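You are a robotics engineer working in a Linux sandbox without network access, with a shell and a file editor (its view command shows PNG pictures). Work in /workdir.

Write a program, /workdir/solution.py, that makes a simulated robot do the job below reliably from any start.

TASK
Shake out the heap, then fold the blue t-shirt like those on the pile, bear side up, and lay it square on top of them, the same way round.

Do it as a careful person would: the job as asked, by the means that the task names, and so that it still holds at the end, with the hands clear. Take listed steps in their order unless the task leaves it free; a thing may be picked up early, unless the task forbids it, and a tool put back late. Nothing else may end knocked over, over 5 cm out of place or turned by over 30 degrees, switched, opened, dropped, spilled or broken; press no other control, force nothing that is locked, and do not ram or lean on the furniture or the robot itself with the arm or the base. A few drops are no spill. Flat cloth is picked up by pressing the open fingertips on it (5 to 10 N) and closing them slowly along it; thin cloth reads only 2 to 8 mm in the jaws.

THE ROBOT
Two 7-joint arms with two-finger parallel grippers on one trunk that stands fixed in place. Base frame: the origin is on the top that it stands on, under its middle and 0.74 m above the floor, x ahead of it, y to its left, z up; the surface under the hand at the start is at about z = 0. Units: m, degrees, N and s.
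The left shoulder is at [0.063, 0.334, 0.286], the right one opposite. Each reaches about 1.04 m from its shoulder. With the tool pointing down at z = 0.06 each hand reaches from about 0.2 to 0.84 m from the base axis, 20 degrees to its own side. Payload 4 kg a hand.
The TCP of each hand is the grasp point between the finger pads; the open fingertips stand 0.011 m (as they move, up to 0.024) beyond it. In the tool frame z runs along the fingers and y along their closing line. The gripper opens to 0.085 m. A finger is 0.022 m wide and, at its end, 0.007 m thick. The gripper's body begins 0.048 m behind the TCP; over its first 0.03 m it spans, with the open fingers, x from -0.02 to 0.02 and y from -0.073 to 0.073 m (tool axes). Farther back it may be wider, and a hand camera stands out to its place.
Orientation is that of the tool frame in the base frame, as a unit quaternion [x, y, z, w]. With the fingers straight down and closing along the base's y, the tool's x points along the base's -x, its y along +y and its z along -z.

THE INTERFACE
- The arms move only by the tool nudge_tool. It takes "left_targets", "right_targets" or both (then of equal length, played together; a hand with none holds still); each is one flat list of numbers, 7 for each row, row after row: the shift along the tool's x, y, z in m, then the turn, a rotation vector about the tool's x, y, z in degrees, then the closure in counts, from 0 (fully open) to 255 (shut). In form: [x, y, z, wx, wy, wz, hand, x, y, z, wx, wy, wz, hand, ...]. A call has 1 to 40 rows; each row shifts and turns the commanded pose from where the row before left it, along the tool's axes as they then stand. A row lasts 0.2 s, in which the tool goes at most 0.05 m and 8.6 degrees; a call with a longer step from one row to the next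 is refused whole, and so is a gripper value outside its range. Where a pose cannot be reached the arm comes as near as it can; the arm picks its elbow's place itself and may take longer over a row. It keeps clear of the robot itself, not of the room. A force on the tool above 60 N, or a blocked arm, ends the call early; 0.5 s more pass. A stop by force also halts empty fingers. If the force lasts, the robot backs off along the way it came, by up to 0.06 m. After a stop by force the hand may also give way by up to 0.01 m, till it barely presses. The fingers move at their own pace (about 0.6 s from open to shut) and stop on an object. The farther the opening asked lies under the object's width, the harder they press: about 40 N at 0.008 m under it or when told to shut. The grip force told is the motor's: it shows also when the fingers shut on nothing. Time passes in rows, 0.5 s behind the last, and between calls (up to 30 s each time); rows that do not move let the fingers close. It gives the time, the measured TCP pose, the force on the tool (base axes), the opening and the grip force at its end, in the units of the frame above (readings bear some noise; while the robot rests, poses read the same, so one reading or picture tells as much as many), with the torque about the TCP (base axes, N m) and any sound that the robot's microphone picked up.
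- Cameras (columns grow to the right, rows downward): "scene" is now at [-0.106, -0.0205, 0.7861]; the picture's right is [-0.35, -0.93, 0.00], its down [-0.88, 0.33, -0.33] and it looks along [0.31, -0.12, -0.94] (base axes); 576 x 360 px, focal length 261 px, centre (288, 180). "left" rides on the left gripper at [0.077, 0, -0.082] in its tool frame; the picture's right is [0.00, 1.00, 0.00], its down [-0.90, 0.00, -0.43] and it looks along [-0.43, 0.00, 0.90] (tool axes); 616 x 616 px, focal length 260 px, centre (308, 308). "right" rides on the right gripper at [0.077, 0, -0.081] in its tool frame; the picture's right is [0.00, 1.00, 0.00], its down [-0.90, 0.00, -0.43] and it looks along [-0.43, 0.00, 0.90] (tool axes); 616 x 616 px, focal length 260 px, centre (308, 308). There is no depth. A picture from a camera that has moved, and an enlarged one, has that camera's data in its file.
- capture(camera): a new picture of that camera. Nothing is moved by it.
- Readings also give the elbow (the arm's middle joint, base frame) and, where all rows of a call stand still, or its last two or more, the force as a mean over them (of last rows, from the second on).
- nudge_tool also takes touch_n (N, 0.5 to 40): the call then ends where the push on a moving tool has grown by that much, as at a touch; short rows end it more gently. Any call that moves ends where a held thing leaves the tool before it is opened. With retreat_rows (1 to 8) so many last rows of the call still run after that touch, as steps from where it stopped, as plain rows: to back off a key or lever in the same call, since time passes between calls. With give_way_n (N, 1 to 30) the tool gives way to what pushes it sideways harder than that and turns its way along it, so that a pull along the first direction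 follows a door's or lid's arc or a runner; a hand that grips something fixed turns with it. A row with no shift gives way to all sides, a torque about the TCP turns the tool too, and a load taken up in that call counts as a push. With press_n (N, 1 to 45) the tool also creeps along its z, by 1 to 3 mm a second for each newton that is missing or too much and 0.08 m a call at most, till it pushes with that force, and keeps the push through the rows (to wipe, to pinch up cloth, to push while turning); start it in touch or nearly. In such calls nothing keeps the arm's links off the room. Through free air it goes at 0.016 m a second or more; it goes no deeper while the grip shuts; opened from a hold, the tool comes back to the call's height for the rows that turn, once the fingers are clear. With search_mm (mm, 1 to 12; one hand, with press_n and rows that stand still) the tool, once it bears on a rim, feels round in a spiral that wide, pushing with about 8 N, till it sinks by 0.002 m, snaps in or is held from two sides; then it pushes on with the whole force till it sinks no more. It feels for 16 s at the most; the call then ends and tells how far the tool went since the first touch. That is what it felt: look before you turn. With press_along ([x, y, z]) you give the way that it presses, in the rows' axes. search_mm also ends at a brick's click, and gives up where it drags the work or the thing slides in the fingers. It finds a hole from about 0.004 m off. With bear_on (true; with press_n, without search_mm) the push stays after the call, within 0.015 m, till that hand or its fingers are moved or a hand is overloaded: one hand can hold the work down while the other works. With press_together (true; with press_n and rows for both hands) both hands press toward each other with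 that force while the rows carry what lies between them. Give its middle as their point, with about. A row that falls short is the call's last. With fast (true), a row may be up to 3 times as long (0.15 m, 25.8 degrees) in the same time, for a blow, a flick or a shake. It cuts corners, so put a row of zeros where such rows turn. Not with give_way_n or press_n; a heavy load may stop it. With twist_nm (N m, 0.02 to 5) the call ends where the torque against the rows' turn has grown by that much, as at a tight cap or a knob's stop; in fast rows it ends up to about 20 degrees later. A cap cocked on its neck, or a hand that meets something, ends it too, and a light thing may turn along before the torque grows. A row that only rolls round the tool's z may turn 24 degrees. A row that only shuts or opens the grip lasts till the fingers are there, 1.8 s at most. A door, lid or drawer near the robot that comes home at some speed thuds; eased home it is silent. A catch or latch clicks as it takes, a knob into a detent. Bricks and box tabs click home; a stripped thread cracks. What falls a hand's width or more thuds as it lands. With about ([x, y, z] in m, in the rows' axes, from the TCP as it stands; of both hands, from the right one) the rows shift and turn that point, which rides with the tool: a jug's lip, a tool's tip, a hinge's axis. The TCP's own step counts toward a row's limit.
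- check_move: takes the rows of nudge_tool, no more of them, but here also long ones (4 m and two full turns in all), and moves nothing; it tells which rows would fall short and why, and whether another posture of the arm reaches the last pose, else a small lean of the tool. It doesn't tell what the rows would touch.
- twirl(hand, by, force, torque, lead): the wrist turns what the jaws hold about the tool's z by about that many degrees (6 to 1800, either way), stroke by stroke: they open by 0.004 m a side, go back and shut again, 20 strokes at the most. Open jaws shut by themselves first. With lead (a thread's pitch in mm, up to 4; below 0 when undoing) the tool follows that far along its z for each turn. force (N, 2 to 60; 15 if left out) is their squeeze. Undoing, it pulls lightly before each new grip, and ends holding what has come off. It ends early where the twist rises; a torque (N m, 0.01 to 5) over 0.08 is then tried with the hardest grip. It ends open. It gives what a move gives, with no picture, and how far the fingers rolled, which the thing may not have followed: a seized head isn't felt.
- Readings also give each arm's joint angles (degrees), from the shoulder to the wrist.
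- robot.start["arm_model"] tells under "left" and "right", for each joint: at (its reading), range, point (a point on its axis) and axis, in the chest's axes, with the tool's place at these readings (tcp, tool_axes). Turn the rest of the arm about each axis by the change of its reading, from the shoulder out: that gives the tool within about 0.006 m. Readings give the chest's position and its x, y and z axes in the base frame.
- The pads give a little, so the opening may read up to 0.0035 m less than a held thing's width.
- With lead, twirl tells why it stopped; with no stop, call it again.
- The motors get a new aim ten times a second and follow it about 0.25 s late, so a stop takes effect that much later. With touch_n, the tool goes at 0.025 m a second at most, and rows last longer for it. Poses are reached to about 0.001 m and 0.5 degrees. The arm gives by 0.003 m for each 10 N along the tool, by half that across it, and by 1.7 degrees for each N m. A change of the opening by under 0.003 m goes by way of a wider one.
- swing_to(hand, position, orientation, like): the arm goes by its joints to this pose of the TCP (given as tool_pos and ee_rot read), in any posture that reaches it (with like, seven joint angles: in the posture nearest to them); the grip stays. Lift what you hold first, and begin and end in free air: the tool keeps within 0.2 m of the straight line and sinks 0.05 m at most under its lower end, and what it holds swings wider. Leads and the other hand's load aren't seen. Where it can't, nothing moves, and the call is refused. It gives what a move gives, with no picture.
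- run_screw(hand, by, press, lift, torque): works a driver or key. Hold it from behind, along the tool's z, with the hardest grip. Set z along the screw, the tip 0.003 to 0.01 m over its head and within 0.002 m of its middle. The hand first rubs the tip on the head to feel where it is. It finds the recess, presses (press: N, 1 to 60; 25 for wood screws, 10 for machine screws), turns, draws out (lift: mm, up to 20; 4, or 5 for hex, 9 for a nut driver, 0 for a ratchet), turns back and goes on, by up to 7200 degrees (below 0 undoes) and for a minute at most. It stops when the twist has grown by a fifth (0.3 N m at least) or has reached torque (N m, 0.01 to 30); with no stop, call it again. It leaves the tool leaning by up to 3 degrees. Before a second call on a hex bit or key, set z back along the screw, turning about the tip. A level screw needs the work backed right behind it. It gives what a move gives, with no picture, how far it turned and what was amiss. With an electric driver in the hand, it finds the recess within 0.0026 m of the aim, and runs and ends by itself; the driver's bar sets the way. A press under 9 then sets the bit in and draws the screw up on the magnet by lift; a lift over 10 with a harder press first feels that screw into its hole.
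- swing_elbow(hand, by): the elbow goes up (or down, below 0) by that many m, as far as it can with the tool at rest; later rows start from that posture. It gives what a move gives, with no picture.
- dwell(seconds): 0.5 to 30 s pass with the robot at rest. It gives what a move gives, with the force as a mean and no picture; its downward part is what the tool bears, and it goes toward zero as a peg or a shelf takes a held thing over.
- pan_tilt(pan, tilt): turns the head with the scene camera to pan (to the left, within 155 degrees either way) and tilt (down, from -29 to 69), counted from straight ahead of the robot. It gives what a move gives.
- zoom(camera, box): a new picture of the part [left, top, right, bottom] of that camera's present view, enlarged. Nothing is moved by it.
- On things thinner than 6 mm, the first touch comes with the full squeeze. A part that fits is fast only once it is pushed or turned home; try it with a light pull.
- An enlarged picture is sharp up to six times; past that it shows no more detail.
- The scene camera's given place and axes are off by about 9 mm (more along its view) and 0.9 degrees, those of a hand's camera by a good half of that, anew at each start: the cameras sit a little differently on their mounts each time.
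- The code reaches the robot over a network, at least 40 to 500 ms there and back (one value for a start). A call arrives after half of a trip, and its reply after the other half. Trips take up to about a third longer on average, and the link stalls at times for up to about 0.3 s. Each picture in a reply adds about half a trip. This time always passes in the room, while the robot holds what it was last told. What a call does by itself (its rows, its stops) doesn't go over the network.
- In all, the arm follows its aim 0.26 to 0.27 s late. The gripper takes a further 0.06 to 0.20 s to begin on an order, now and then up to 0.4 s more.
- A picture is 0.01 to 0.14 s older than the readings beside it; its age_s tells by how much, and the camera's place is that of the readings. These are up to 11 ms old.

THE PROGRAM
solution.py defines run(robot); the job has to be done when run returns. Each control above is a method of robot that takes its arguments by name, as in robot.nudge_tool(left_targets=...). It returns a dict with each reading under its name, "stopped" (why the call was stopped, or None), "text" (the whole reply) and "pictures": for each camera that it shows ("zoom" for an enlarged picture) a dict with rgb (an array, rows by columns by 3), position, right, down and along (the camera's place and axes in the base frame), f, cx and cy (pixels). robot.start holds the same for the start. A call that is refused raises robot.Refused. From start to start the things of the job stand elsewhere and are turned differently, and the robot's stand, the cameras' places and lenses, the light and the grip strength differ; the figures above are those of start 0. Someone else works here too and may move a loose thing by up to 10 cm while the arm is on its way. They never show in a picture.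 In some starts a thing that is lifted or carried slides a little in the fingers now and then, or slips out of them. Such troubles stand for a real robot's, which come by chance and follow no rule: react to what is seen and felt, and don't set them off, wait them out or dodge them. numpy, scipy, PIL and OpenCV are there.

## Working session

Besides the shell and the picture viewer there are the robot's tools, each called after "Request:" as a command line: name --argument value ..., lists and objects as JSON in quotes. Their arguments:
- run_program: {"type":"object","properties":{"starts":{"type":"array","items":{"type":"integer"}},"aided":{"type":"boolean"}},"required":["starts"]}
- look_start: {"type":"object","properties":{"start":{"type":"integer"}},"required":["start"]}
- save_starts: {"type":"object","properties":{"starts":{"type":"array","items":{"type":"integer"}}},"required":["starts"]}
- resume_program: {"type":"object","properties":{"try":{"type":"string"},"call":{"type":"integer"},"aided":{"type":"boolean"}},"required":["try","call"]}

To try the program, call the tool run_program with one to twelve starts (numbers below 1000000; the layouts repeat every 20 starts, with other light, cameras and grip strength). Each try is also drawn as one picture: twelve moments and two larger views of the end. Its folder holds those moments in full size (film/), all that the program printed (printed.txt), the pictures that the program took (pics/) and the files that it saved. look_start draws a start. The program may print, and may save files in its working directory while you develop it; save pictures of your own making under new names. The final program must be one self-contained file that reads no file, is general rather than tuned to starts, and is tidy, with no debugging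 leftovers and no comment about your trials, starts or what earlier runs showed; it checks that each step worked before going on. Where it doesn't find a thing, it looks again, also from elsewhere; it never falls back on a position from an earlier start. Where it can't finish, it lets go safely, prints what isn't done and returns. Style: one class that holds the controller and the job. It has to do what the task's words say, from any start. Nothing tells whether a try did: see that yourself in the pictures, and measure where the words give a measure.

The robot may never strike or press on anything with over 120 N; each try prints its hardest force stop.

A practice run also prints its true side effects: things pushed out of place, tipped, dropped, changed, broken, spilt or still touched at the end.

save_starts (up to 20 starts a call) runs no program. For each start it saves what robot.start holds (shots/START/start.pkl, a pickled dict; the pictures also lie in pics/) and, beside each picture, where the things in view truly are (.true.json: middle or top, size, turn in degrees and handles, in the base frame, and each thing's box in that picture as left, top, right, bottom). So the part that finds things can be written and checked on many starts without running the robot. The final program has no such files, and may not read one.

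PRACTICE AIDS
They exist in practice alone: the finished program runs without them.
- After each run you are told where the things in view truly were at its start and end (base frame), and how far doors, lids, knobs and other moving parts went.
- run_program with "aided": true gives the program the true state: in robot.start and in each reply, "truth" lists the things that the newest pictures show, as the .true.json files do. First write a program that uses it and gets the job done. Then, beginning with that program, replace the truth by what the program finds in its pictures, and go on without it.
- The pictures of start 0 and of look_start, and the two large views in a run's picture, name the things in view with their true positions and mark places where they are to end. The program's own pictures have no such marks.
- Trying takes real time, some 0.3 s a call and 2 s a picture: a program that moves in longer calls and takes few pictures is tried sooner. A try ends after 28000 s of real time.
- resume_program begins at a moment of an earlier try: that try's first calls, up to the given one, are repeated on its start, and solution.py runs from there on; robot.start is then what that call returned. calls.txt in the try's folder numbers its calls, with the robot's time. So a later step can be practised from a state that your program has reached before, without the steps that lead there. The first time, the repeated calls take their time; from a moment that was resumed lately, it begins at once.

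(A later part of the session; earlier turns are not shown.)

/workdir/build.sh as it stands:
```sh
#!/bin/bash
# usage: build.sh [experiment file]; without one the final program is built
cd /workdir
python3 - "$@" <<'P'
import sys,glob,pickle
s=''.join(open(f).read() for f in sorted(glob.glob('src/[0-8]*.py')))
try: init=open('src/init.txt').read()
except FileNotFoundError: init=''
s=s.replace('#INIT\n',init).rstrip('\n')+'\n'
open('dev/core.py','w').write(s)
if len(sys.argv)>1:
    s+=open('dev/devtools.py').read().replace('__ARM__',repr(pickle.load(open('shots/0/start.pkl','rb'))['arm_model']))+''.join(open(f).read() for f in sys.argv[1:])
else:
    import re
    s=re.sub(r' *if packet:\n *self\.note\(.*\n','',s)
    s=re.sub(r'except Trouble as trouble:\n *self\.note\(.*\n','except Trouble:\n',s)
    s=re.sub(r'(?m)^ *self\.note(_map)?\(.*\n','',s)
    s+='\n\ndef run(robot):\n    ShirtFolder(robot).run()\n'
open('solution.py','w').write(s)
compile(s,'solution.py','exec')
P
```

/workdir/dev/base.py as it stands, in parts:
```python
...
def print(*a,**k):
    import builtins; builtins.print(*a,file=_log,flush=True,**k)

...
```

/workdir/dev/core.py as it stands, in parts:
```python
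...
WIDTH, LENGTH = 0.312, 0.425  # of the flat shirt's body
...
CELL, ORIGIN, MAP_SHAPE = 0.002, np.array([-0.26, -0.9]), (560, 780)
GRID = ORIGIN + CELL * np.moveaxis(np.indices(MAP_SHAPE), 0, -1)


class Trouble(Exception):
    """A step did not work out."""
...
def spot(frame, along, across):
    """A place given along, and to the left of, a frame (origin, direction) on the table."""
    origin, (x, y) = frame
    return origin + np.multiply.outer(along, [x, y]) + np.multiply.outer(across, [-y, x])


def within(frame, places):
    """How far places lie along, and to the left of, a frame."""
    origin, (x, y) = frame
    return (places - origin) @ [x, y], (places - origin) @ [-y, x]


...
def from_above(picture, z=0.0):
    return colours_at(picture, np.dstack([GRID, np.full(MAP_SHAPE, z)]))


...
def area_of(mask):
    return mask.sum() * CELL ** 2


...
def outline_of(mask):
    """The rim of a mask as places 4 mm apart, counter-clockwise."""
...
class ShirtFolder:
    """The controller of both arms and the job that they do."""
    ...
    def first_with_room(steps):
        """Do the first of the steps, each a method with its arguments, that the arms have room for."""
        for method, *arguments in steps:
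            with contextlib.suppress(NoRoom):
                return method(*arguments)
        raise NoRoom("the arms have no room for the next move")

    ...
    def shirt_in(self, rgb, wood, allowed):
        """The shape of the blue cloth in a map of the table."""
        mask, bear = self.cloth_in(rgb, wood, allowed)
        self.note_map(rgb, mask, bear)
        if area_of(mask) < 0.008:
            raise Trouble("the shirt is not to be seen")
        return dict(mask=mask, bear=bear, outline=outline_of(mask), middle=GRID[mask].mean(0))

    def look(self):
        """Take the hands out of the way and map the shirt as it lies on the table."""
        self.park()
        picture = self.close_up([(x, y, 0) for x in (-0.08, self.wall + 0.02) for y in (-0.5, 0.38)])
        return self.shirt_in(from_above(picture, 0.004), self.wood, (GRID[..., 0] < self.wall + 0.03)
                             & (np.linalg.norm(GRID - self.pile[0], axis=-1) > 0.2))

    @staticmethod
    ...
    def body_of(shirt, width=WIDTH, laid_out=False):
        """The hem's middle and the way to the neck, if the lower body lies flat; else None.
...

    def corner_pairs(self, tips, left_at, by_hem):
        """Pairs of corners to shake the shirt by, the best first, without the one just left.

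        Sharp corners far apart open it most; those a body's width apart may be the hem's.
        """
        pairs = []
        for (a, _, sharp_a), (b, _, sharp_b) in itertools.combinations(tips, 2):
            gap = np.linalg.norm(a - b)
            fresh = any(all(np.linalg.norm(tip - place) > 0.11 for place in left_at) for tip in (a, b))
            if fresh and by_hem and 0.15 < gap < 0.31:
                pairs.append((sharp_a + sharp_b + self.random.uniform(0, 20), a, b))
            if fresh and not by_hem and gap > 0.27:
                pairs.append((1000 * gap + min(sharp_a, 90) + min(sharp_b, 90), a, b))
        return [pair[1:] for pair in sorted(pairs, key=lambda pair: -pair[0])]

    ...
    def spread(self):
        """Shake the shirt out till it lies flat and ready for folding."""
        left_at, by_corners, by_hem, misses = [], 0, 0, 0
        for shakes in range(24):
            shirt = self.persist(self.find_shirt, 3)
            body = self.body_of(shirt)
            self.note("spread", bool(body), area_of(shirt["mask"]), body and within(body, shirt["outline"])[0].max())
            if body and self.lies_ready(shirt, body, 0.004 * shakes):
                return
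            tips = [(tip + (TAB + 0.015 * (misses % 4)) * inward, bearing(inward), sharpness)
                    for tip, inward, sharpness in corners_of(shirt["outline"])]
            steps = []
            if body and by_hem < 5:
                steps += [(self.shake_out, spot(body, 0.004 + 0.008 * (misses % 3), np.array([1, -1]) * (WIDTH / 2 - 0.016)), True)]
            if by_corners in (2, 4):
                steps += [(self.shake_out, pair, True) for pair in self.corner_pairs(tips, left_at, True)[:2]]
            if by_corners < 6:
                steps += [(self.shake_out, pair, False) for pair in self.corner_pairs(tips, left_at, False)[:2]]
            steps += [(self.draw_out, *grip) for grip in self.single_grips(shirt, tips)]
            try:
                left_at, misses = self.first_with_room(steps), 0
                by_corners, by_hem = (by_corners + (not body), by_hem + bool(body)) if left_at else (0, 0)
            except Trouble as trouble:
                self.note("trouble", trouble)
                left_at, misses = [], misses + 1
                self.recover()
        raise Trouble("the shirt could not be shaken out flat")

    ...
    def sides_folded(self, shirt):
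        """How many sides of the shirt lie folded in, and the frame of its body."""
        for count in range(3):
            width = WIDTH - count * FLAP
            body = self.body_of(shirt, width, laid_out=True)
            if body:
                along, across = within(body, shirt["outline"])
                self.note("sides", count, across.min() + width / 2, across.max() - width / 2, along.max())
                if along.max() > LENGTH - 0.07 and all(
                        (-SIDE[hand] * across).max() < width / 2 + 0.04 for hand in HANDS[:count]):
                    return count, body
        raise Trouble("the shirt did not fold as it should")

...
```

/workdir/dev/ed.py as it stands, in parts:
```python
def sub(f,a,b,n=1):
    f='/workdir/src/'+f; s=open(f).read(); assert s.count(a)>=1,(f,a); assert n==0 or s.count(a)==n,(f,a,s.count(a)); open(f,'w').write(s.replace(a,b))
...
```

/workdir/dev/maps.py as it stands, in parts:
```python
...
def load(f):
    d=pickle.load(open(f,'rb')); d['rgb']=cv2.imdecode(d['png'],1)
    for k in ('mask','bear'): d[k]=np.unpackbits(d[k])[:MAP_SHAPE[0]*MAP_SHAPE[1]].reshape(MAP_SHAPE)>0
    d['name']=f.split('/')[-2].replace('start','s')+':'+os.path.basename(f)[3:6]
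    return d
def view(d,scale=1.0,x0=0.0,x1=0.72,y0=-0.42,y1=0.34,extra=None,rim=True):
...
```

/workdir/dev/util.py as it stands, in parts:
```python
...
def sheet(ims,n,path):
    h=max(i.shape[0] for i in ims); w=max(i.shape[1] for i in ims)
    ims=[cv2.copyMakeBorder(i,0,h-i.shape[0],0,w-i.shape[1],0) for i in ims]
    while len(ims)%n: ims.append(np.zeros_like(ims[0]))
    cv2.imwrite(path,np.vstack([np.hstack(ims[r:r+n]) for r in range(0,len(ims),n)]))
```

```bash
cd /workdir && cat src/20_motion.py; cat dev/all.py; cat dev/ed.py; cat dev/maps.py; cat dev/fake.py
```

```text
class ShirtFolder:
    """The controller of both arms and the job that they do."""

    def __init__(self, robot):
        self.robot = robot
        self.state = dict(robot.start)
        self.arms = {hand: self.arm_model(hand) for hand in HANDS}
        self.goal = {hand: self.measured(hand) for hand in HANDS}
        self.grip = {hand: OPEN for hand in HANDS}
        self.random = np.random.default_rng(0)
        self.wall = None
#INIT

    # ------------------------------------------------------------------ readings

    def call(self, name, **arguments):
        try:
            reply = getattr(self.robot, name)(**arguments)
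        except self.robot.Refused as refusal:
            raise Trouble(f"{name} was refused: {refusal}") from refusal
        self.state.update(reply)
        return reply

    def measured(self, hand):
        """A hand's pose. Here and throughout, that is its fingertips' place and its tool axes."""
        axes = Rotation.from_quat(self.state[hand + "_ee_rot"]).as_matrix()
        return self.state[hand + "_tool_pos"] + FINGERTIP * axes[:, 2], axes

    def joints(self, hand):
        return np.radians(self.state[hand + "_joint angles"])

    def holds(self, hand):
        return self.grip[hand] == SHUT and self.state[hand + "_gripper_width"] > 0.0008

    # ------------------------------------------------------------------ kinematics

    def arm_model(self, hand):
        model, chest = self.state["arm_model"][hand], np.array(self.state["chest position"])
        axes = np.array([unit(axis) for axis in model["axis"]])
        cross = np.array([np.cross(np.eye(3), axis) for axis in axes])
        tool = Rotation.from_matrix(np.transpose(model["tool_axes"])).as_matrix()
        return dict(at=np.radians(model["at"]), range=np.radians(model["range"]).T, axes=axes,
                    cross=cross, points=model["point"] + chest, tool=tool,
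                    tip=model["tcp"] + chest + FINGERTIP * tool[:, 2])

    def forward(self, hand, postures):
        """Fingertips, tool axes, joint points and joint axes for rows of joint angles."""
        arm = self.arms[hand]
        change = (postures - arm["at"])[..., None, None]
        turns = (np.eye(3) + np.sin(change) * arm["cross"]
                 + (1 - np.cos(change)) * (arm["cross"] @ arm["cross"]))
        turn, shift = np.tile(np.eye(3), (len(postures), 1, 1)), 0.0
        points, axes = [], []
        for joint, point in enumerate(arm["points"]):
            points.append(turn @ point + shift)
            axes.append(turn @ arm["axes"][joint])
            turn = turn @ turns[:, joint]
            shift = points[-1] - turn @ point
        return turn @ arm["tip"] + shift, turn @ arm["tool"], np.stack(points, 1), np.stack(axes, 1)

    def inverse(self, hand, postures, pose, rounds):
        """Bring postures to a pose with the least joint motion, as the arm does; tell the miss."""
        for _ in range(rounds):
            place, tool, points, axes = self.forward(hand, postures)
            error = np.c_[pose[0] - place,
                          Rotation.from_matrix(pose[1] @ tool.swapaxes(1, 2)).as_rotvec()]
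            slope = np.concatenate([np.cross(axes, place[:, None] - points), axes], 2)
            normal = slope.swapaxes(1, 2) @ slope + 1e-4 * np.eye(6)
            step = (slope @ np.linalg.solve(normal, error[..., None]))[..., 0]
            postures = postures + step / np.maximum(1, np.abs(step).max(1, keepdims=True) / 0.4)
        return postures, np.abs(error).max(1)

    def postures_for(self, hand, pose):
        """Many different postures that reach a pose, all with the elbow forward or outward."""
        low, high = self.arms[hand]["range"]
        seeds = np.vstack([self.joints(hand), self.random.uniform(low, high, (250, 7))])
        found, miss = self.inverse(hand, seeds, pose, 30)
        found = found[miss < 0.003]
        for joint in (1, 3):
            found[found[:, joint] < 0] = self.mirrored(found[found[:, joint] < 0], joint)
        found = np.radians(wrap(np.degrees(np.vstack([found, self.mirrored(found, 5)]))))
        if len(found):
            found = self.inverse(hand, found, pose, 4)[0]
        found = found[((found > low) & (found < high)).all(1) & self.bent(found) & (found[:, 2] < 0.45)]
        return found[np.unique(np.round(found / 0.25), axis=0, return_index=True)[1]]

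    @staticmethod
    def bent(postures):
        """Whether shoulder and wrist are far enough from straight for a swing to end there."""
        return (np.abs(postures[..., 1]) > 0.15) & (np.abs(postures[..., 5]) > 0.5)

    @staticmethod
    def mirrored(postures, joint):
        """The same arm shapes with one hinge bent the other way round."""
        postures = postures.copy()
        postures[:, joint] *= -1
        postures[:, [joint - 1, joint + 1]] += np.pi
        return postures

    def balls(self, hand, postures):
        place, tool, points, _ = self.forward(hand, postures.reshape(-1, 7))
        arm = [points[:, a] + share * (points[:, b] - points[:, a]) for a, b, share, _ in ARM_BALLS]
        gripper = place[:, None] + HAND_BALLS[:, :3] @ tool.swapaxes(1, 2)
        return np.concatenate([np.stack(arm, 1), gripper], 1).reshape(*postures.shape[:-1], -1, 3)

    @staticmethod
    def gap(balls, radii, others, other_radii):
        square = ((balls ** 2).sum(-1)[..., :, None] + (others ** 2).sum(-1)[..., None, :]
                  - 2 * balls @ others.swapaxes(-1, -2))
        return (np.sqrt(np.abs(square)) - radii[:, None] - other_radii).min((-1, -2))

    def shelf_gaps(self, balls):
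        ahead, under = self.wall - SHELF_DEPTH - balls[..., 0], SHELF_Z - balls[..., 2]
        return (np.hypot(np.maximum(ahead, 0), np.maximum(under, 0))
                + np.minimum(np.maximum(ahead, under), 0) - RADII)

    def margins(self, hand, postures, balls, floor=0.0, berth=0.0):
        """Room to spare (m) from each of the furniture, the robot and the joints' limits.

        The hand is to stay above floor, and berth is added to the room kept from the robot.
        """
        low, high = self.arms[hand]["range"]
        height, wrist = balls[..., 2] - RADII, len(ARM_BALLS) - 3
        handle = balls - np.clip(balls, *(DOOR_HANDLE + [self.wall, 0, 0]))
        return np.array([
            self.shelf_gaps(balls).min(-1) - 0.015,
            (self.wall - balls[..., 0] - RADII).min(-1) - 0.012,
            (np.linalg.norm(handle, axis=-1) - RADII).min(-1) - 0.012 - berth,
            (1.08 - np.abs(balls[..., 1]) - RADII).min(-1),
            (0.5 + balls[..., 0]).min(-1),
            height[..., 3:wrist + 1].min(-1) - 0.08,
            2 * (height[..., wrist:].min(-1) - floor) + 0.02,
            self.gap(balls, RADII, POST[:, :3], POST[:, 3]) - 0.01 - 2 * berth,
            self.gap(balls[..., wrist:, :], RADII[wrist:], balls[..., :6, :], RADII[:6])
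            - 0.015 - berth,
            0.15 * (np.minimum(postures - low, high - postures).min(-1) - 0.05)])

    def arm_gap(self, balls, others):
        return self.gap(balls, RADII, others, RADII) - 0.015

    # ------------------------------------------------------------------ moves by the joints

    def route(self, hand, end, wanted):
        """Postures that lead through free air to the given one (a two-sided random tree).

        The way keeps each margin as wanted, except close to an end that has less of it,
        and the hand stays over the table and below the elbow, or a swing would raise that.
        """
        start = self.joints(hand)
        ends = np.array([start, end])
        other = self.balls(OTHER[hand], self.joints(OTHER[hand]))

        def room(postures):
            balls, tips = self.balls(hand, postures), self.forward(hand, postures)[0]
            return np.vstack([self.margins(hand, postures, balls, 0.11, wanted),
                              self.arm_gap(balls, other), self.wall - 0.02 - tips[:, 0]])

        def straying(postures):
            tips, _, points, _ = self.forward(hand, postures)
            return np.c_[0.12 - tips[:, 0], np.abs(tips[:, 1]) - 0.85,
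                         3 * (tips[:, 2] + 0.11 - points[:, 3, 2]), 0.3 * (0.1 - postures[:, 1])]

        def free(a, b):
            line = np.linspace(a, b, int(np.abs(b - a).max() / 0.05) + 2)
            asked = at_ends[:, None] + 0.03 * np.abs(line[:, None] - ends).max(2)
            return ((straying(line) <= bounds).all()
                    and (room(line) >= np.minimum(asked.min(2), wanted)).all())

        def nearest(tree, posture):
            return min(tree, key=lambda path: np.linalg.norm(path[-1] - posture))

        at_ends = room(ends) - np.interp(room(ends), [0, 0.015], [0.003, 0.008])
        bounds = np.maximum(straying(ends).max(0) + 0.05, 0)
        if free(start, end):
            return [end]
        trees, routes = ([[start]], [[end]]), []
        for attempt in range(2500):
            spread = self.random.normal(0, min(0.3 + attempt / 100, 1.5), 7)
            target = start + self.random.random() * (end - start) + spread
            branch = nearest(trees[attempt % 2], target)
            step = target - branch[-1]
            new = branch[-1] + step / max(1, np.linalg.norm(step) / self.random.uniform(0.4, 2))
            if self.bent(new) and free(branch[-1], new):
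                trees[attempt % 2].append(branch + [new])
                rest = nearest(trees[1 - attempt % 2], new)
                if free(new, rest[-1]):
                    routes.append((branch + [new] + rest[::-1])[::-1 if attempt % 2 else 1])
            if len(routes) >= 6:
                break
        if not routes:
            raise Trouble(f"the {hand} arm has no free way")
        path = min(routes, key=lambda way: np.abs(np.diff(way, axis=0)).max(1).sum())
        short, index = [], 0
        while index < len(path) - 1:
            index = next(k for k in range(len(path) - 1, index, -1)
                         if k == index + 1 or free(path[index], path[k]))
            short.append(path[index])
        return short

    def swing(self, hand, end):
        """Go straight in joint space, in pieces short enough to be played as they are."""
        posture = self.joints(hand)
        line = np.linspace(posture, end, 60)[1:-1]
        line = np.vstack([line[self.bent(line)], end])
        while len(line):
            index = max((np.abs(line - posture)[:, :6].max(1) < 0.65).sum(), 1)
            posture, line = line[index - 1], line[index:]
            (place,), (tool,), _, _ = self.forward(hand, posture[None])
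            reply = self.call("swing_to", hand=hand, position=(place - FINGERTIP * tool[:, 2]).tolist(),
                              orientation=Rotation.from_matrix(tool).as_quat().tolist(),
                              like=np.degrees(posture).tolist())
            self.goal[hand] = self.measured(hand)
            if reply["stopped"]:
                raise Trouble(reply["stopped"])
            if np.abs(self.balls(hand, self.joints(hand)) - self.balls(hand, posture)).max() > 0.055:
                raise Trouble(f"the {hand} arm took another posture")

    def travel(self, hand, end):
        for wanted in np.linspace(0.025, 0.005, 9):
            try:
                for posture in self.route(hand, end, wanted):
                    self.swing(hand, posture)
                return
            except Trouble as trouble:
                failure = trouble
        raise failure

    def duck(self, hand):
        """Draw an arm that stands close under the shelf away from it."""
        def nearness(postures):
            balls = self.balls(hand, postures)
            rooms = np.vstack([self.shelf_gaps(balls).T, self.margins(hand, postures, balls, 0.11) - 0.02,
                               self.arm_gap(balls, self.balls(OTHER[hand], self.joints(OTHER[hand])))])
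            return np.exp(-rooms / 0.02).sum(0)

        posture = start = self.joints(hand)
        for _ in range(40):
            if self.shelf_gaps(self.balls(hand, posture)).min() > 0.04:
                break
            posture = posture - 0.02 * unit(nearness(posture + 0.01 * np.eye(7)) - nearness(posture[None]))
        if posture is not start:
            self.swing(hand, posture)

    # ------------------------------------------------------------------ moves of the tools

    def spell_out(self, way):
        """Fill in a way, which is a list of stations {hand: (place, axes, closure)}.

        What is None or left out stays as it was. A station may also give its "pace", its
        least number of "rows", and how "stiff" the tools are against being leaned for room.
        """
        last = {hand: (*self.goal[hand], self.grip[hand])
                for hand in HANDS if any(hand in station for station in way)}
        full = []
        for station in way:
            last = {hand: tuple(old if new is None else new for old, new in
                                itertools.zip_longest(last[hand], station.get(hand, ())))
                    for hand in last}
            full.append({**station, **last})
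        return full

    @staticmethod
    def row_counts(way, pace):
        return [max(b.get("rows", 1), *(1 + int(max(
            np.linalg.norm(b[hand][0] - a[hand][0]) / b.get("pace", pace),
            np.linalg.norm(turn_between(a[hand][1], b[hand][1])) / np.radians(8)))
            for hand in HANDS if hand in b)) for a, b in zip(way, way[1:])]

    @staticmethod
    def rows_between(stations, counts):
        """Cut the legs between one hand's stations into so many rows each."""
        rows = [stations[0]]
        for a, b, count in zip(stations, stations[1:], counts):
            turn = turn_between(a[1], b[1])
            rows += [(a[0] + share * (b[0] - a[0]), a[1] @ rotation(share * turn),
                      a[2] + share * (b[2] - a[2])) for share in np.arange(1, count + 1) / count]
        return rows

    def rehearse(self, hand, postures, way, leans=None):
        """Play a way from several postures, each with its own leans of the tool at the stations.

        Tell the postures passed, their balls and their margins, indexed [..., row, posture].
        """
        stations = [station[hand] for station in way]
        if leans is not None:
            stations = [(place, rotation(leans[:, k]) @ axes, grip)
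                        for k, (place, axes, grip) in enumerate(stations)]
        postures = self.inverse(hand, postures, stations[0], 4)[0]
        passed, strain = [], []
        for row in self.rows_between(stations, self.row_counts(way, 0.045)):
            before, (postures, miss) = postures, self.inverse(hand, postures, row, 3)
            passed.append(postures)
            strain.append(np.maximum(8 * miss, 0.1 * np.abs(postures - before).max(1)))
        passed = np.array(passed)
        balls = self.balls(hand, passed)
        return passed, balls, np.vstack([self.margins(hand, passed, balls), [0.06 - np.array(strain)]])

    def refine(self, way, postures, under_way):
        """Lean the tools along a way till the arms have room: (least room, way, first postures).

        Unless the hands are under way already, the first station and the elbows may change too.
        """
        hands = list(postures)
        still = {hand: self.balls(hand, self.joints(hand)) for hand in HANDS}
        stiff = np.array([station.get("stiff", (1, 1, 1)) for station in way])
        free = np.ones((len(hands), len(way) + 1, 3), bool)
        free[:, -1, 1:], free[:, -1, 0], free[:, 0] = False, not under_way, not under_way
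        swivels = {}
        for index, hand in enumerate(hands):
            legs = np.diff([station[hand][0] for station in way], axis=0)
            free[index, 1:-1] = np.linalg.norm(legs, axis=1, keepdims=True) > 0.005
            (place,), _, (points,), (axes,) = self.forward(hand, postures[hand][None])
            swivels[hand] = np.linalg.svd(np.c_[np.cross(axes, place - points), axes])[0][:, -1]

        def judge(trials):
            values = np.zeros((len(trials), *free.shape))
            values[:, free] = trials
            balls, rooms, costs, results = dict(still), [], [], {}
            for index, hand in enumerate(hands):
                leans = values[:, index, :-1].cumsum(1)
                start = postures[hand] + values[:, index, -1, :1] * swivels[hand]
                passed, balls[hand], margins = self.rehearse(hand, start, way, leans)
                own = np.einsum("nki,kij->nkj", leans, [station[hand][1] for station in way])
                straight = np.maximum([0.25, 0.6] - np.abs(passed[0][:, [1, 5]]), 0)
                costs += [0.015 * stiff * own, 0.015 * values[:, index], straight * (not under_way)]
                rooms.append(margins)
                results[hand] = leans, passed[0]
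            rooms = np.vstack(rooms + [[self.arm_gap(*balls.values())]])[:, int(under_way):].T
            costs.append(np.maximum(0.03 - rooms, 0) ** 1.5 * 8)
            return np.hstack([cost.reshape(len(trials), -1) for cost in costs]), rooms.min((1, 2)), results

        best, pick = np.zeros(free.sum()), 0
        costs, room, results = judge(best[None])
        for _ in range(10 * bool(len(best))):
            if room[pick] > (0.008 if under_way else 0.018):
                break
            cost = costs[pick]
            slope = (judge(best + 0.02 * np.eye(len(best)))[0] - cost) / 0.02
            steps = [np.linalg.solve(slope @ slope.T + damping * np.eye(len(best)), slope @ cost)
                     for damping in np.geomspace(1e-4, 30, 9)]
            trials = best - [step / max(1, np.abs(step).max() / 0.6) for step in steps + [0 * best]]
            costs, room, results = judge(trials)
            pick = (costs ** 2).sum(1).argmin()
            best = trials[pick]
            if costs[pick] @ costs[pick] > 0.98 * cost @ cost:
                break
        way = [dict(station, **{hand: (station[hand][0], rotation(leans[pick, k]) @ station[hand][1],
                                       station[hand][2]) for hand, (leans, _) in results.items()})
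               for k, station in enumerate(way)]
        return room[pick], way, {hand: first[pick] for hand, (_, first) in results.items()}

    def openings(self, way):
        """The most promising sets of postures to begin a way from, each with its cost."""
        picks = {}
        for hand in HANDS:
            now = self.joints(hand)
            if hand not in way[0]:
                picks[hand] = [(0.0, self.balls(hand, now), {})]
                continue
            options = self.postures_for(hand, way[0][hand])
            if not len(options):
                return []
            _, balls, margins = self.rehearse(hand, options, way)
            costs = ((np.maximum(0.02 - margins, 0) ** 2).sum((0, 1))
                     + 0.0003 * np.abs(options - now).max(1) + 0.002 * (options[:, 5] * now[5] < 0))
            picks[hand] = [(costs[k], balls[:, k], {hand: options[k]}) for k in np.argsort(costs)[:8]]
        pairs = [(left[0] + right[0] + (np.maximum(0.02 - self.arm_gap(left[1], right[1]), 0) ** 2).sum(),
                  {**left[2], **right[2]}) for left in picks[LEFT] for right in picks[RIGHT]]
        return sorted(pairs, key=lambda pair: pair[0])[:9:4]

    def plan(self, ways):
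        """Of ways that serve alike, one that has room: (index, refined way, first postures)."""
        ways = [self.spell_out(way) for way in ways]
        starts = [(cost * (1 + rank) + 0.0003 * index, index, postures) for index, way in enumerate(ways)
                  for rank, (cost, postures) in enumerate(self.openings(way))]
        most, best = 0.0, None
        for _, index, postures in sorted(starts, key=lambda start: start[0])[:6]:
            room, way, postures = self.refine(ways[index], postures, False)
            if room > most:
                most, best = room, (index, way, postures)
            if room > 0.012:
                break
        if best is None:
            raise NoRoom("the arms have no room for the next move")
        return best

    def approach(self, ways):
        """Bring the empty hands to the start of one of the ways; tell its index and stations."""
        index, way, postures = self.plan(ways)
        order = sorted(postures, reverse=True, key=lambda hand: self.arm_gap(
            self.balls(hand, postures[hand]), self.balls(OTHER[hand], self.joints(OTHER[hand]))))
        for hand in order:
            self.travel(hand, postures[hand])
            wanted, real = self.forward(hand, np.array([postures[hand], self.joints(hand)]))[2][:, 3]
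            if abs(wanted[2] - real[2]) > max(0.008, 0.4 * np.linalg.norm(wanted - real)):
                self.call("swing_elbow", hand=hand, by=float(wanted[2] - real[2]))
        return index, [dict(station, **{hand: station[hand][:2] for hand in postures}) for station in way]

    @staticmethod
    def first_with_room(steps):
        """Do the first of the steps, each a method with its arguments, that the arms have room for."""
        for method, *arguments in steps:
            with contextlib.suppress(NoRoom):
                return method(*arguments)
        raise NoRoom("the arms have no room for the next move")

    def from_here(self, way):
        way = self.spell_out([{}, *way])
        return self.refine(way, {hand: self.joints(hand) for hand in HANDS if hand in way[0]}, True)

    def move(self, *way, pace=0.04, **options):
        """Play a way with the tools, after checking it for the whole of both arms."""
        room, way, hands = self.from_here(way)
        if room < -0.01 and room < self.from_here([dict.fromkeys(hands, ())])[0] - 0.004:
            raise Trouble("the arms have no room to go on")
        counts = self.row_counts(way, pace)
        rows = {hand: self.rows_between([station[hand] for station in way], counts) for hand in hands}
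        for first in range(0, sum(counts), 40):
            targets = {}
            for hand in hands:
                part = rows[hand][first:first + 41]
                targets[hand + "_targets"] = [
                    float(number) for a, b in zip(part, part[1:]) for number in
                    (*(b[0] - a[0] - FINGERTIP * (b[1] - a[1])[:, 2]) @ a[1],
                     *np.degrees(turn_between(a[1], b[1])), round(b[2]))]
                self.goal[hand], self.grip[hand] = part[-1][:2], round(part[-1][2])
            stopped = self.call("nudge_tool", **targets, **options)["stopped"]
            astray = [hand for hand in hands
                      if np.linalg.norm(self.measured(hand)[0] - self.goal[hand][0]) > 0.012]
            for hand in hands if stopped or options else astray:
                self.goal[hand] = self.measured(hand)
            if stopped or (astray and not options):
                raise Trouble(stopped or f"the {astray[0]} hand fell short")

    def retire(self, hand):
        """Go beside the work and out of the head camera's view, the wrist bent as it is."""
        pose = np.array([self.wall - 0.22, 0.56 * SIDE[hand], 0.18]), aim(-135 * SIDE[hand])
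        if np.linalg.norm(self.goal[hand][0] - pose[0]) > 0.03:
            now = self.joints(hand)
            (rest,), _ = self.inverse(hand, np.radians([[-70.0, 65, -95, 100, 65, 90, 100]]), pose, 20)
            if now[5] < 0:
                rest[4:6] = rest[4] - np.pi, -rest[5]
            self.travel(hand, np.r_[rest[:6], np.clip(now[6], -2, 2)])

    def park(self):
        """Retire both hands, the right one first if it bars the left one's way."""
        with contextlib.suppress(Trouble):
            self.retire(LEFT)
        self.retire(RIGHT)
        self.retire(LEFT)

    def easy(self, hand, place, heading, partner=None, level=False):
        """A pose with the fingertips at a place, leaned no more than hand and wrist need to have room.

        The camera is toward the heading; level keeps both fingertips at one height, and
        partner is where the other hand is meanwhile.
        """
        toward = np.radians(heading + np.arange(0, 360, 180 if level else 10))[:, None]
        lean = np.radians(np.arange(0, 46 if level or place[2] < 0.06 else 92, 3))
        turns = Rotation.from_rotvec(np.stack(np.broadcast_arrays(
            lean * np.sin(toward), -lean * np.cos(toward), 0), -1).reshape(-1, 3))
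        axes = turns.as_matrix() @ aim(heading)
        model = np.vstack([HAND_BALLS, (0, 0, -0.243, 0.045), (0, 0, -0.333, 0.075)])
        balls, radii = place + model[:, :3] @ axes.swapaxes(1, 2), model[:, 3]
        wrist, shoulder = balls[:, -1], self.arms[hand]["points"][1]
        stretch = np.linalg.norm(wrist - shoulder, axis=1)
        columns = np.vstack([POST] + [(*arm["points"][1, :2], z, 0.065)
                                      for arm in self.arms.values() for z in (0.05, 0.15, 0.25)])
        lacks = [0.32 - stretch, stretch - 0.66, 8 * (stretch - 0.705), wrist[:, 2] - 0.535,
                 np.minimum(0.2 - wrist[:, 0], 0.5 - np.abs(wrist[:, 1])),
                 0.2 - np.linalg.norm((wrist - shoulder)[:, :2], axis=1),
                 3 * ((balls[..., 0] + radii).max(1) + 0.04 - self.wall),
                 3 * (0.008 - (balls[..., 2] - radii).min(1)),
                 2 * (0.05 - self.gap(balls, radii, columns[:, :3], columns[:, 3]))]
        if partner is not None:
            away = unit(unit((place - partner)[:2]) + [0, 0.7 * SIDE[hand] * (not level)])
            lacks.append(0.06 - ((balls - (place + partner) / 2)[..., :2] @ away - radii).min(1))
        cost = ((np.maximum(lacks, 0) ** 2).sum(0) + 0.0006 * turns.magnitude() ** 2
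                + 0.03 * place[2] * ((wrist[:, :2] - [0.4, 0.6 * SIDE[hand]]) ** 2).sum(1))
        return place, axes[cost.argmin()]

    def station(self, places, headings, level=False):
        return {hand: self.easy(hand, place, headings[hand], places.get(OTHER[hand]), level)
                for hand, place in places.items()}

def main(b):
    b.run()
def sub(f,a,b,n=1):
    f='/workdir/src/'+f; s=open(f).read(); assert s.count(a)>=1,(f,a); assert n==0 or s.count(a)==n,(f,a,s.count(a)); open(f,'w').write(s.replace(a,b))
def between(f,a,b,new):
    f='/workdir/src/'+f; s=open(f).read(); i=s.index(a); j=s.index(b,i) if b else len(s); open(f,'w').write(s[:i]+new+s[j:])
H,M,V,A,J='00_head.py','20_motion.py','30_vision.py','40_handle.py','50_job.py'
import sys,glob,pickle,numpy as np,cv2,os
sys.path.insert(0,'/workdir/dev')
from core import *
import util
def load(f):
    d=pickle.load(open(f,'rb')); d['rgb']=cv2.imdecode(d['png'],1)
    for k in ('mask','bear'): d[k]=np.unpackbits(d[k])[:MAP_SHAPE[0]*MAP_SHAPE[1]].reshape(MAP_SHAPE)>0
    d['name']=f.split('/')[-2].replace('start','s')+':'+os.path.basename(f)[3:6]
    return d
def view(d,scale=1.0,x0=0.0,x1=0.72,y0=-0.42,y1=0.34,extra=None,rim=True):
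    im=d['rgb'][...,::-1]
    i0,j0=((np.array([x0,y0])-ORIGIN)/CELL).round().astype(int); i1,j1=((np.array([x1,y1])-ORIGIN)/CELL).round().astype(int)
    im=cv2.resize(im[i0:i1,j0:j1][::-1,::-1],None,fx=scale,fy=scale,interpolation=cv2.INTER_CUBIC if scale>1 else cv2.INTER_AREA)
    px=lambda p:(int(((y1-p[1])/CELL-.5)*scale),int(((x1-p[0])/CELL-.5)*scale))
    if rim and d['mask'].any():
        o=outline_of(d['mask'])
        for p in o[::2]: cv2.circle(im,px(p),0,(0,255,255),-1)
    for t in d.get('truth') or []:
        if t['name']=='blue t-shirt':
            for k,c in enumerate(t['own_corners']): cv2.circle(im,px(c),3,(0,0,255) if k<2 else (0,200,0),1)
            cv2.circle(im,px(t['neck']),3,(255,0,255),1)
    if extra: extra(im,px)
    cv2.putText(im,d['name'],(2,im.shape[0]-4),0,0.4,(255,255,255),1)
    return im
if __name__=='__main__':
    fs=[f for a in sys.argv[3:] for f in sorted(glob.glob(f'/workdir/runs/{a}/map*.pkl') if '/' not in a else glob.glob(f'/workdir/runs/{a}.pkl'))]
    util.sheet([view(load(f),float(sys.argv[1])) for f in fs],int(sys.argv[2]),'/workdir/pics/a.png')
import pickle, numpy as np
from core import *
np.set_printoptions(precision=3,suppress=True,linewidth=200)
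class Fake:
    class Refused(Exception): pass
    def __init__(s,i=13): s.start=pickle.load(open(f'/workdir/shots/{i}/start.pkl','rb'))
def make(wall=0.58,cls=ShirtFolder):
    b=cls(Fake()); b.wall=wall
    for h in HANDS: b.state[h+'_joint angles']=[-78,63,-100,100,62,94,110]
    return b
def lean(R): return np.degrees(np.arccos(-R[2,2])).round(), round(bearing(R[:,2]))
import time
NAMES='shelf wall handle side back low floor post own joint strain'.split()
def why(b,ways):
    t=time.time()
    try: i,way,post=b.plan(ways)
    except Trouble: return 'NONE %.1fs'%(time.time()-t)
    out=[];B={};room=1
    for h in post:
        P,B[h],m=b.rehearse(h,post[h][None],way); room=min(room,m.min())
        k,r,_=np.unravel_index(m.argmin(),m.shape)
        d=[round(np.degrees(np.linalg.norm(turn_between(a[h][1],c[h][1])))) for a,c in zip(ways[i],way)]
        out.append(f'{h[0]}:{NAMES[k]}@{r}/{len(P)}={m.min():.3f} {d}'.replace(', ',','))
    if len(B)==2: g=b.arm_gap(*B.values()).min(); out.append(f'arms {g:.3f}'); room=min(room,g)
    return f'{room:.3f} #{i} {time.time()-t:.1f}s '+' '.join(out)
class Stop(Exception): pass
class Dry(ShirtFolder):
    def approach(s,ways): s.ways=ways; raise Stop(why(s,ways))
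def dry(f,*a,**k):
    try: f(*a,**k)
    except Stop as e: return str(e)
```

```bash
cd /workdir && cat dev/devtools.py; ls runs | tail -14; cat > /tmp/post.py <<'E'
import sys; sys.path.insert(0,'/workdir/dev')
from maps import *
ims=[]
for r in sorted(glob.glob('/workdir/runs/036_*')):
    fs=sorted(glob.glob(r+'/map*.pkl'))
    d=load(fs[-5])
    def extra(im,px):
        for (x,y) in ((0.118,0.04),(0.062,0.058)):
            cv2.rectangle(im,px((x,y)),px((-0.1,-y)),(0,0,255),1)
    ims.append(view(d,2.0,-0.08,0.25,-0.18,0.18,extra))
util.sheet(ims,4,'/workdir/pics/a.png')
E
python3 /tmp/post.py
```

```text
import time, pickle, traceback
_log = open('log.txt', 'w')
def log(*a):
    print(*a, file=_log, flush=True)
np.set_printoptions(precision=3, suppress=True, linewidth=200)
ARM = __ARM__
CAP = 2200
class Dev(ShirtFolder):
    n = 0
    def __init__(s, robot):
        if 'arm_model' not in robot.start: robot.start['arm_model'] = ARM
        super().__init__(robot); s.t0 = s.state['t']
        s.variant = int(robot.start['pictures']['scene']['rgb'].sum()) if 'scene' in robot.start.get('pictures', {}) else 0
        for h in HANDS:
            w = s.state[h + '_gripper_width']; s.grip[h] = SHUT if s.state[h + '_finger_force'] > 5 else int(np.clip(255 * (1 - w / 0.085), 0, 255))
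    def call(s, name, **k):
        t = time.time()
        if s.state['t'] > s.t0 + CAP: raise RuntimeError('time cap')
        try: o = super().call(name, **k)
        except Trouble as e:
            s.n += 1; log(f'[{s.n}] REFUSED', name, e); raise
        s.n += 1
        msg = f"[{s.n}] {name} real {time.time()-t:.1f} t={s.state['t']} " + '<'.join(f.name for f in traceback.extract_stack()[::-1][1:5] if f.name not in ('move', 'swing', 'travel','run','main','<module>'))
        if o.get('stopped'): msg += ' STOP ' + o['stopped']
        for h in HANDS:
            if k.get('hand') == h or h + '_targets' in k:
                msg += f" | {h[0]} {s.state[h+'_tool_pos']} w {s.state[h+'_gripper_width']} F {s.state[h+'_ft_force']} q {np.round(s.state[h+'_joint angles']).astype(int).tolist()} m {float(s.margins(h, s.joints(h), s.balls(h, s.joints(h))).min()):.3f}"
                if name == 'nudge_tool': msg += f" e {np.linalg.norm(s.measured(h)[0]-s.goal[h][0])*1000:.1f}"
                if 'like' in k: msg += f" dq {np.abs(np.array(k['like'])-s.state[h+'_joint angles']).max():.0f} like {np.round(k['like']).astype(int).tolist()}"
        for line in o['text'].split('\n'):
            if any(w in line for w in ("leant", 'sound', 'heard', 'short')): msg += ' !! ' + line
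        log(msg)
        if 'truth' in o and name in ('capture', 'zoom'):
            t = s.truth()
            if t: log('   truth', {k: t.get(k) for k in ('own_corners', 'neck', 'lies_open', 'top_z')})
        return o
    def note(s, *a): log('   NOTE', *a)
    def note_map(s, rgb, mask, bear):
        pickle.dump(dict(png=cv2.imencode('.png', rgb)[1], mask=np.packbits(mask), bear=np.packbits(bear), truth=s.state.get('truth'), wall=s.wall, wood=s.wood, mount=s.mount, pile=s.pile, lane=s.lane), open(f'map{s.n:03d}.pkl', 'wb'))
    def truth(s, name='blue t-shirt'):
        for t in s.state.get('truth', []):
            if t['name'] == name: return t
    def refine(s, way, p, u):
        t = time.process_time(); r = super().refine(way, p, u)
        d = max(np.degrees(np.linalg.norm(turn_between(a[h][1], b[h][1]))) for a, b in zip(way, r[1]) for h in p)
        if d > 1 or r[0] < 0.008: log(f'   plan room {r[0]:.3f} under way {u} lean {d:.0f} cpu {time.process_time()-t:.2f}')
        return r
    def route(s, h, e, w):
        t = time.process_time(); r = super().route(h, e, w)
        if len(r) > 1: log(f'   route {len(r)} cpu {time.process_time()-t:.2f}')
        return r
def run(robot):
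    b = Dev(robot)
    try: main(b)
    except Exception: log(traceback.format_exc()); print(traceback.format_exc()[-300:])
def restore(b):
    b.wall, b.wood, b.mount = STATE['wall'], np.array(STATE['wood']), np.array(STATE['mount'])
    b.pile = tuple(np.array(x) for x in STATE['pile']); b.lane = STATE['lane']; b.head = b.capture('scene')
034_start204
035_start204
036_start212
036_start213
036_start214
036_start215
036_start216
036_start217
036_start218
036_start219
036_start221
036_start222
036_start224
036_start225
```

View /workdir/pics/a.png

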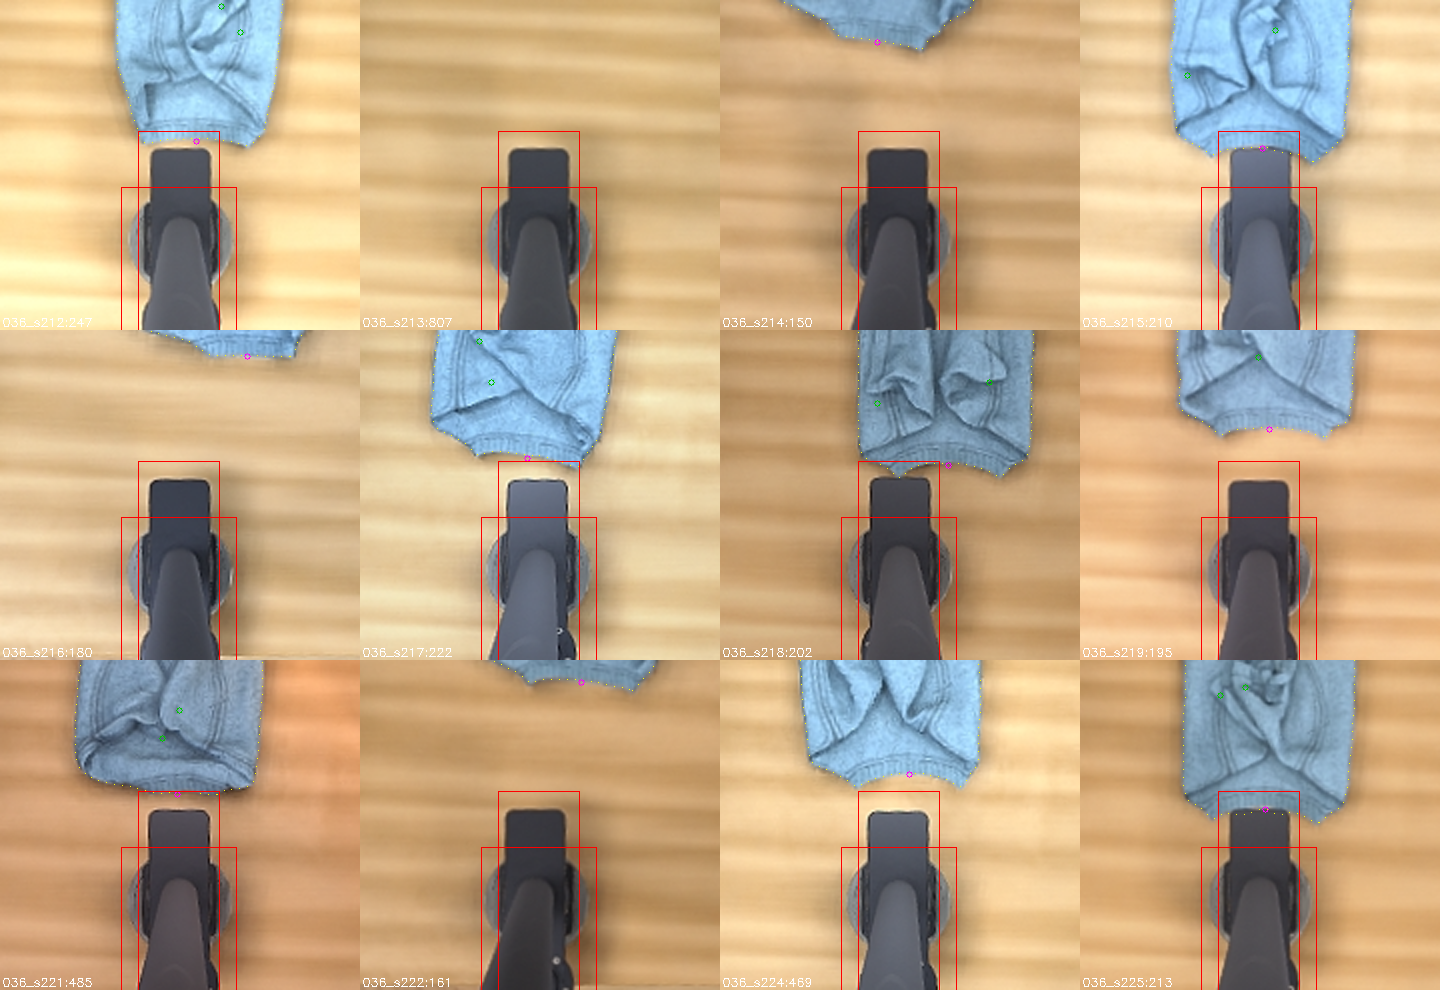

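```bash
cd /workdir && cp -r src /tmp/src_036 && cat > /tmp/e.py <<'E'
import sys; sys.path.insert(0,'/workdir/dev')
from ed import *
sub(H,'''GRID = ORIGIN + CELL * np.moveaxis(np.indices(MAP_SHAPE), 0, -1)
''','''GRID = ORIGIN + CELL * np.moveaxis(np.indices(MAP_SHAPE), 0, -1)
# The cells that the foot of its own post hides from the head camera.
FOOT = (GRID[..., 0] < 0.104) & (np.abs(GRID[..., 1]) < np.where(GRID[..., 0] < 0.054, 0.058, 0.036))
''')
sub(V,'''        return self.shirt_in(from_above(picture, 0.004), self.wood, (GRID[..., 0] < self.wall + 0.03)
                             & (np.linalg.norm(GRID - self.pile[0], axis=-1) > 0.2))
''','''        free = (GRID[..., 0] < self.wall + 0.03) & (np.linalg.norm(GRID - self.pile[0], axis=-1) > 0.2)
        return self.shirt_in(from_above(picture, 0.004), self.wood, free & ~FOOT)
''')
sub(J,'''    def corner_pairs(self''','''    @staticmethod
    def hem_grips(shirt, body, depth):
        """Places near both ends of the hem that lie so deep in the cloth."""
        along, across = within(body, shirt["outline"])
        ends = across[along < along.min() + 0.035]
        wishes = spot(body, depth, np.clip([ends.max() - 0.016, ends.min() + 0.016],
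                                           0.016 - WIDTH / 2, WIDTH / 2 - 0.016))
        cells = GRID[CELL * ndimage.distance_transform_edt(shirt["mask"]) > depth]
        return [cells[np.linalg.norm(cells - wish, axis=1).argmin()] for wish in wishes]

    def corner_pairs(self''')
sub(J,'''                steps += [(self.shake_out, spot(body, 0.004 + 0.008 * (misses % 3), np.array([1, -1]) * (WIDTH / 2 - 0.016)), True)]
''','''                steps += [(self.shake_out, self.hem_grips(shirt, body, 0.004 + 0.008 * (misses % 3)), True)]
''')
sub(J,'''left_at, misses = self.first_with_room(steps), 0''','''left_at, misses = self.first_with_room(steps[misses // 3 % len(steps):]), 0''')
sub(J,'''if along.max() > LENGTH - 0.07 and all(''','''if abs(along.max() - LENGTH) < 0.07 and all(''')
E
python3 /tmp/e.py && ./build.sh dev/all.py && cat > /tmp/hem.py <<'E'
import sys; sys.path.insert(0,'/workdir/dev')
from maps import *
import fake
ims=[];n=0
for f in sorted(glob.glob('/workdir/runs/036_*/map*.pkl')):
    d=load(f)
    if d['pile'] is None or area_of(d['mask'])<0.07: continue
    sh=dict(mask=d['mask'],bear=d['bear'],outline=outline_of(d['mask']),middle=GRID[d['mask']].mean(0))
    b=ShirtFolder.body_of(sh)
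    if not b: continue
    old=spot(b,0.004,np.array([1,-1])*(WIDTH/2-0.016)); new=np.array(ShirtFolder.hem_grips(sh,b,0.004))
    dd=np.linalg.norm(old-new,axis=1); n+=1
    if dd.max()>0.012 and not ('213' in f and int(f[-7:-4])>450):
        def extra(im,px):
            for p in old: cv2.circle(im,px(p),3,(0,0,255),-1)
            for p in new: cv2.circle(im,px(p),3,(0,160,0),-1)
        d['truth']=None
        ims.append(view(d,0.8,0.05,0.72,-0.35,0.3,extra))
print(n,len(ims))
util.sheet(ims[:24],6,'/workdir/pics/a.png')
E
python3 /tmp/hem.py
```

```text
80 16
```

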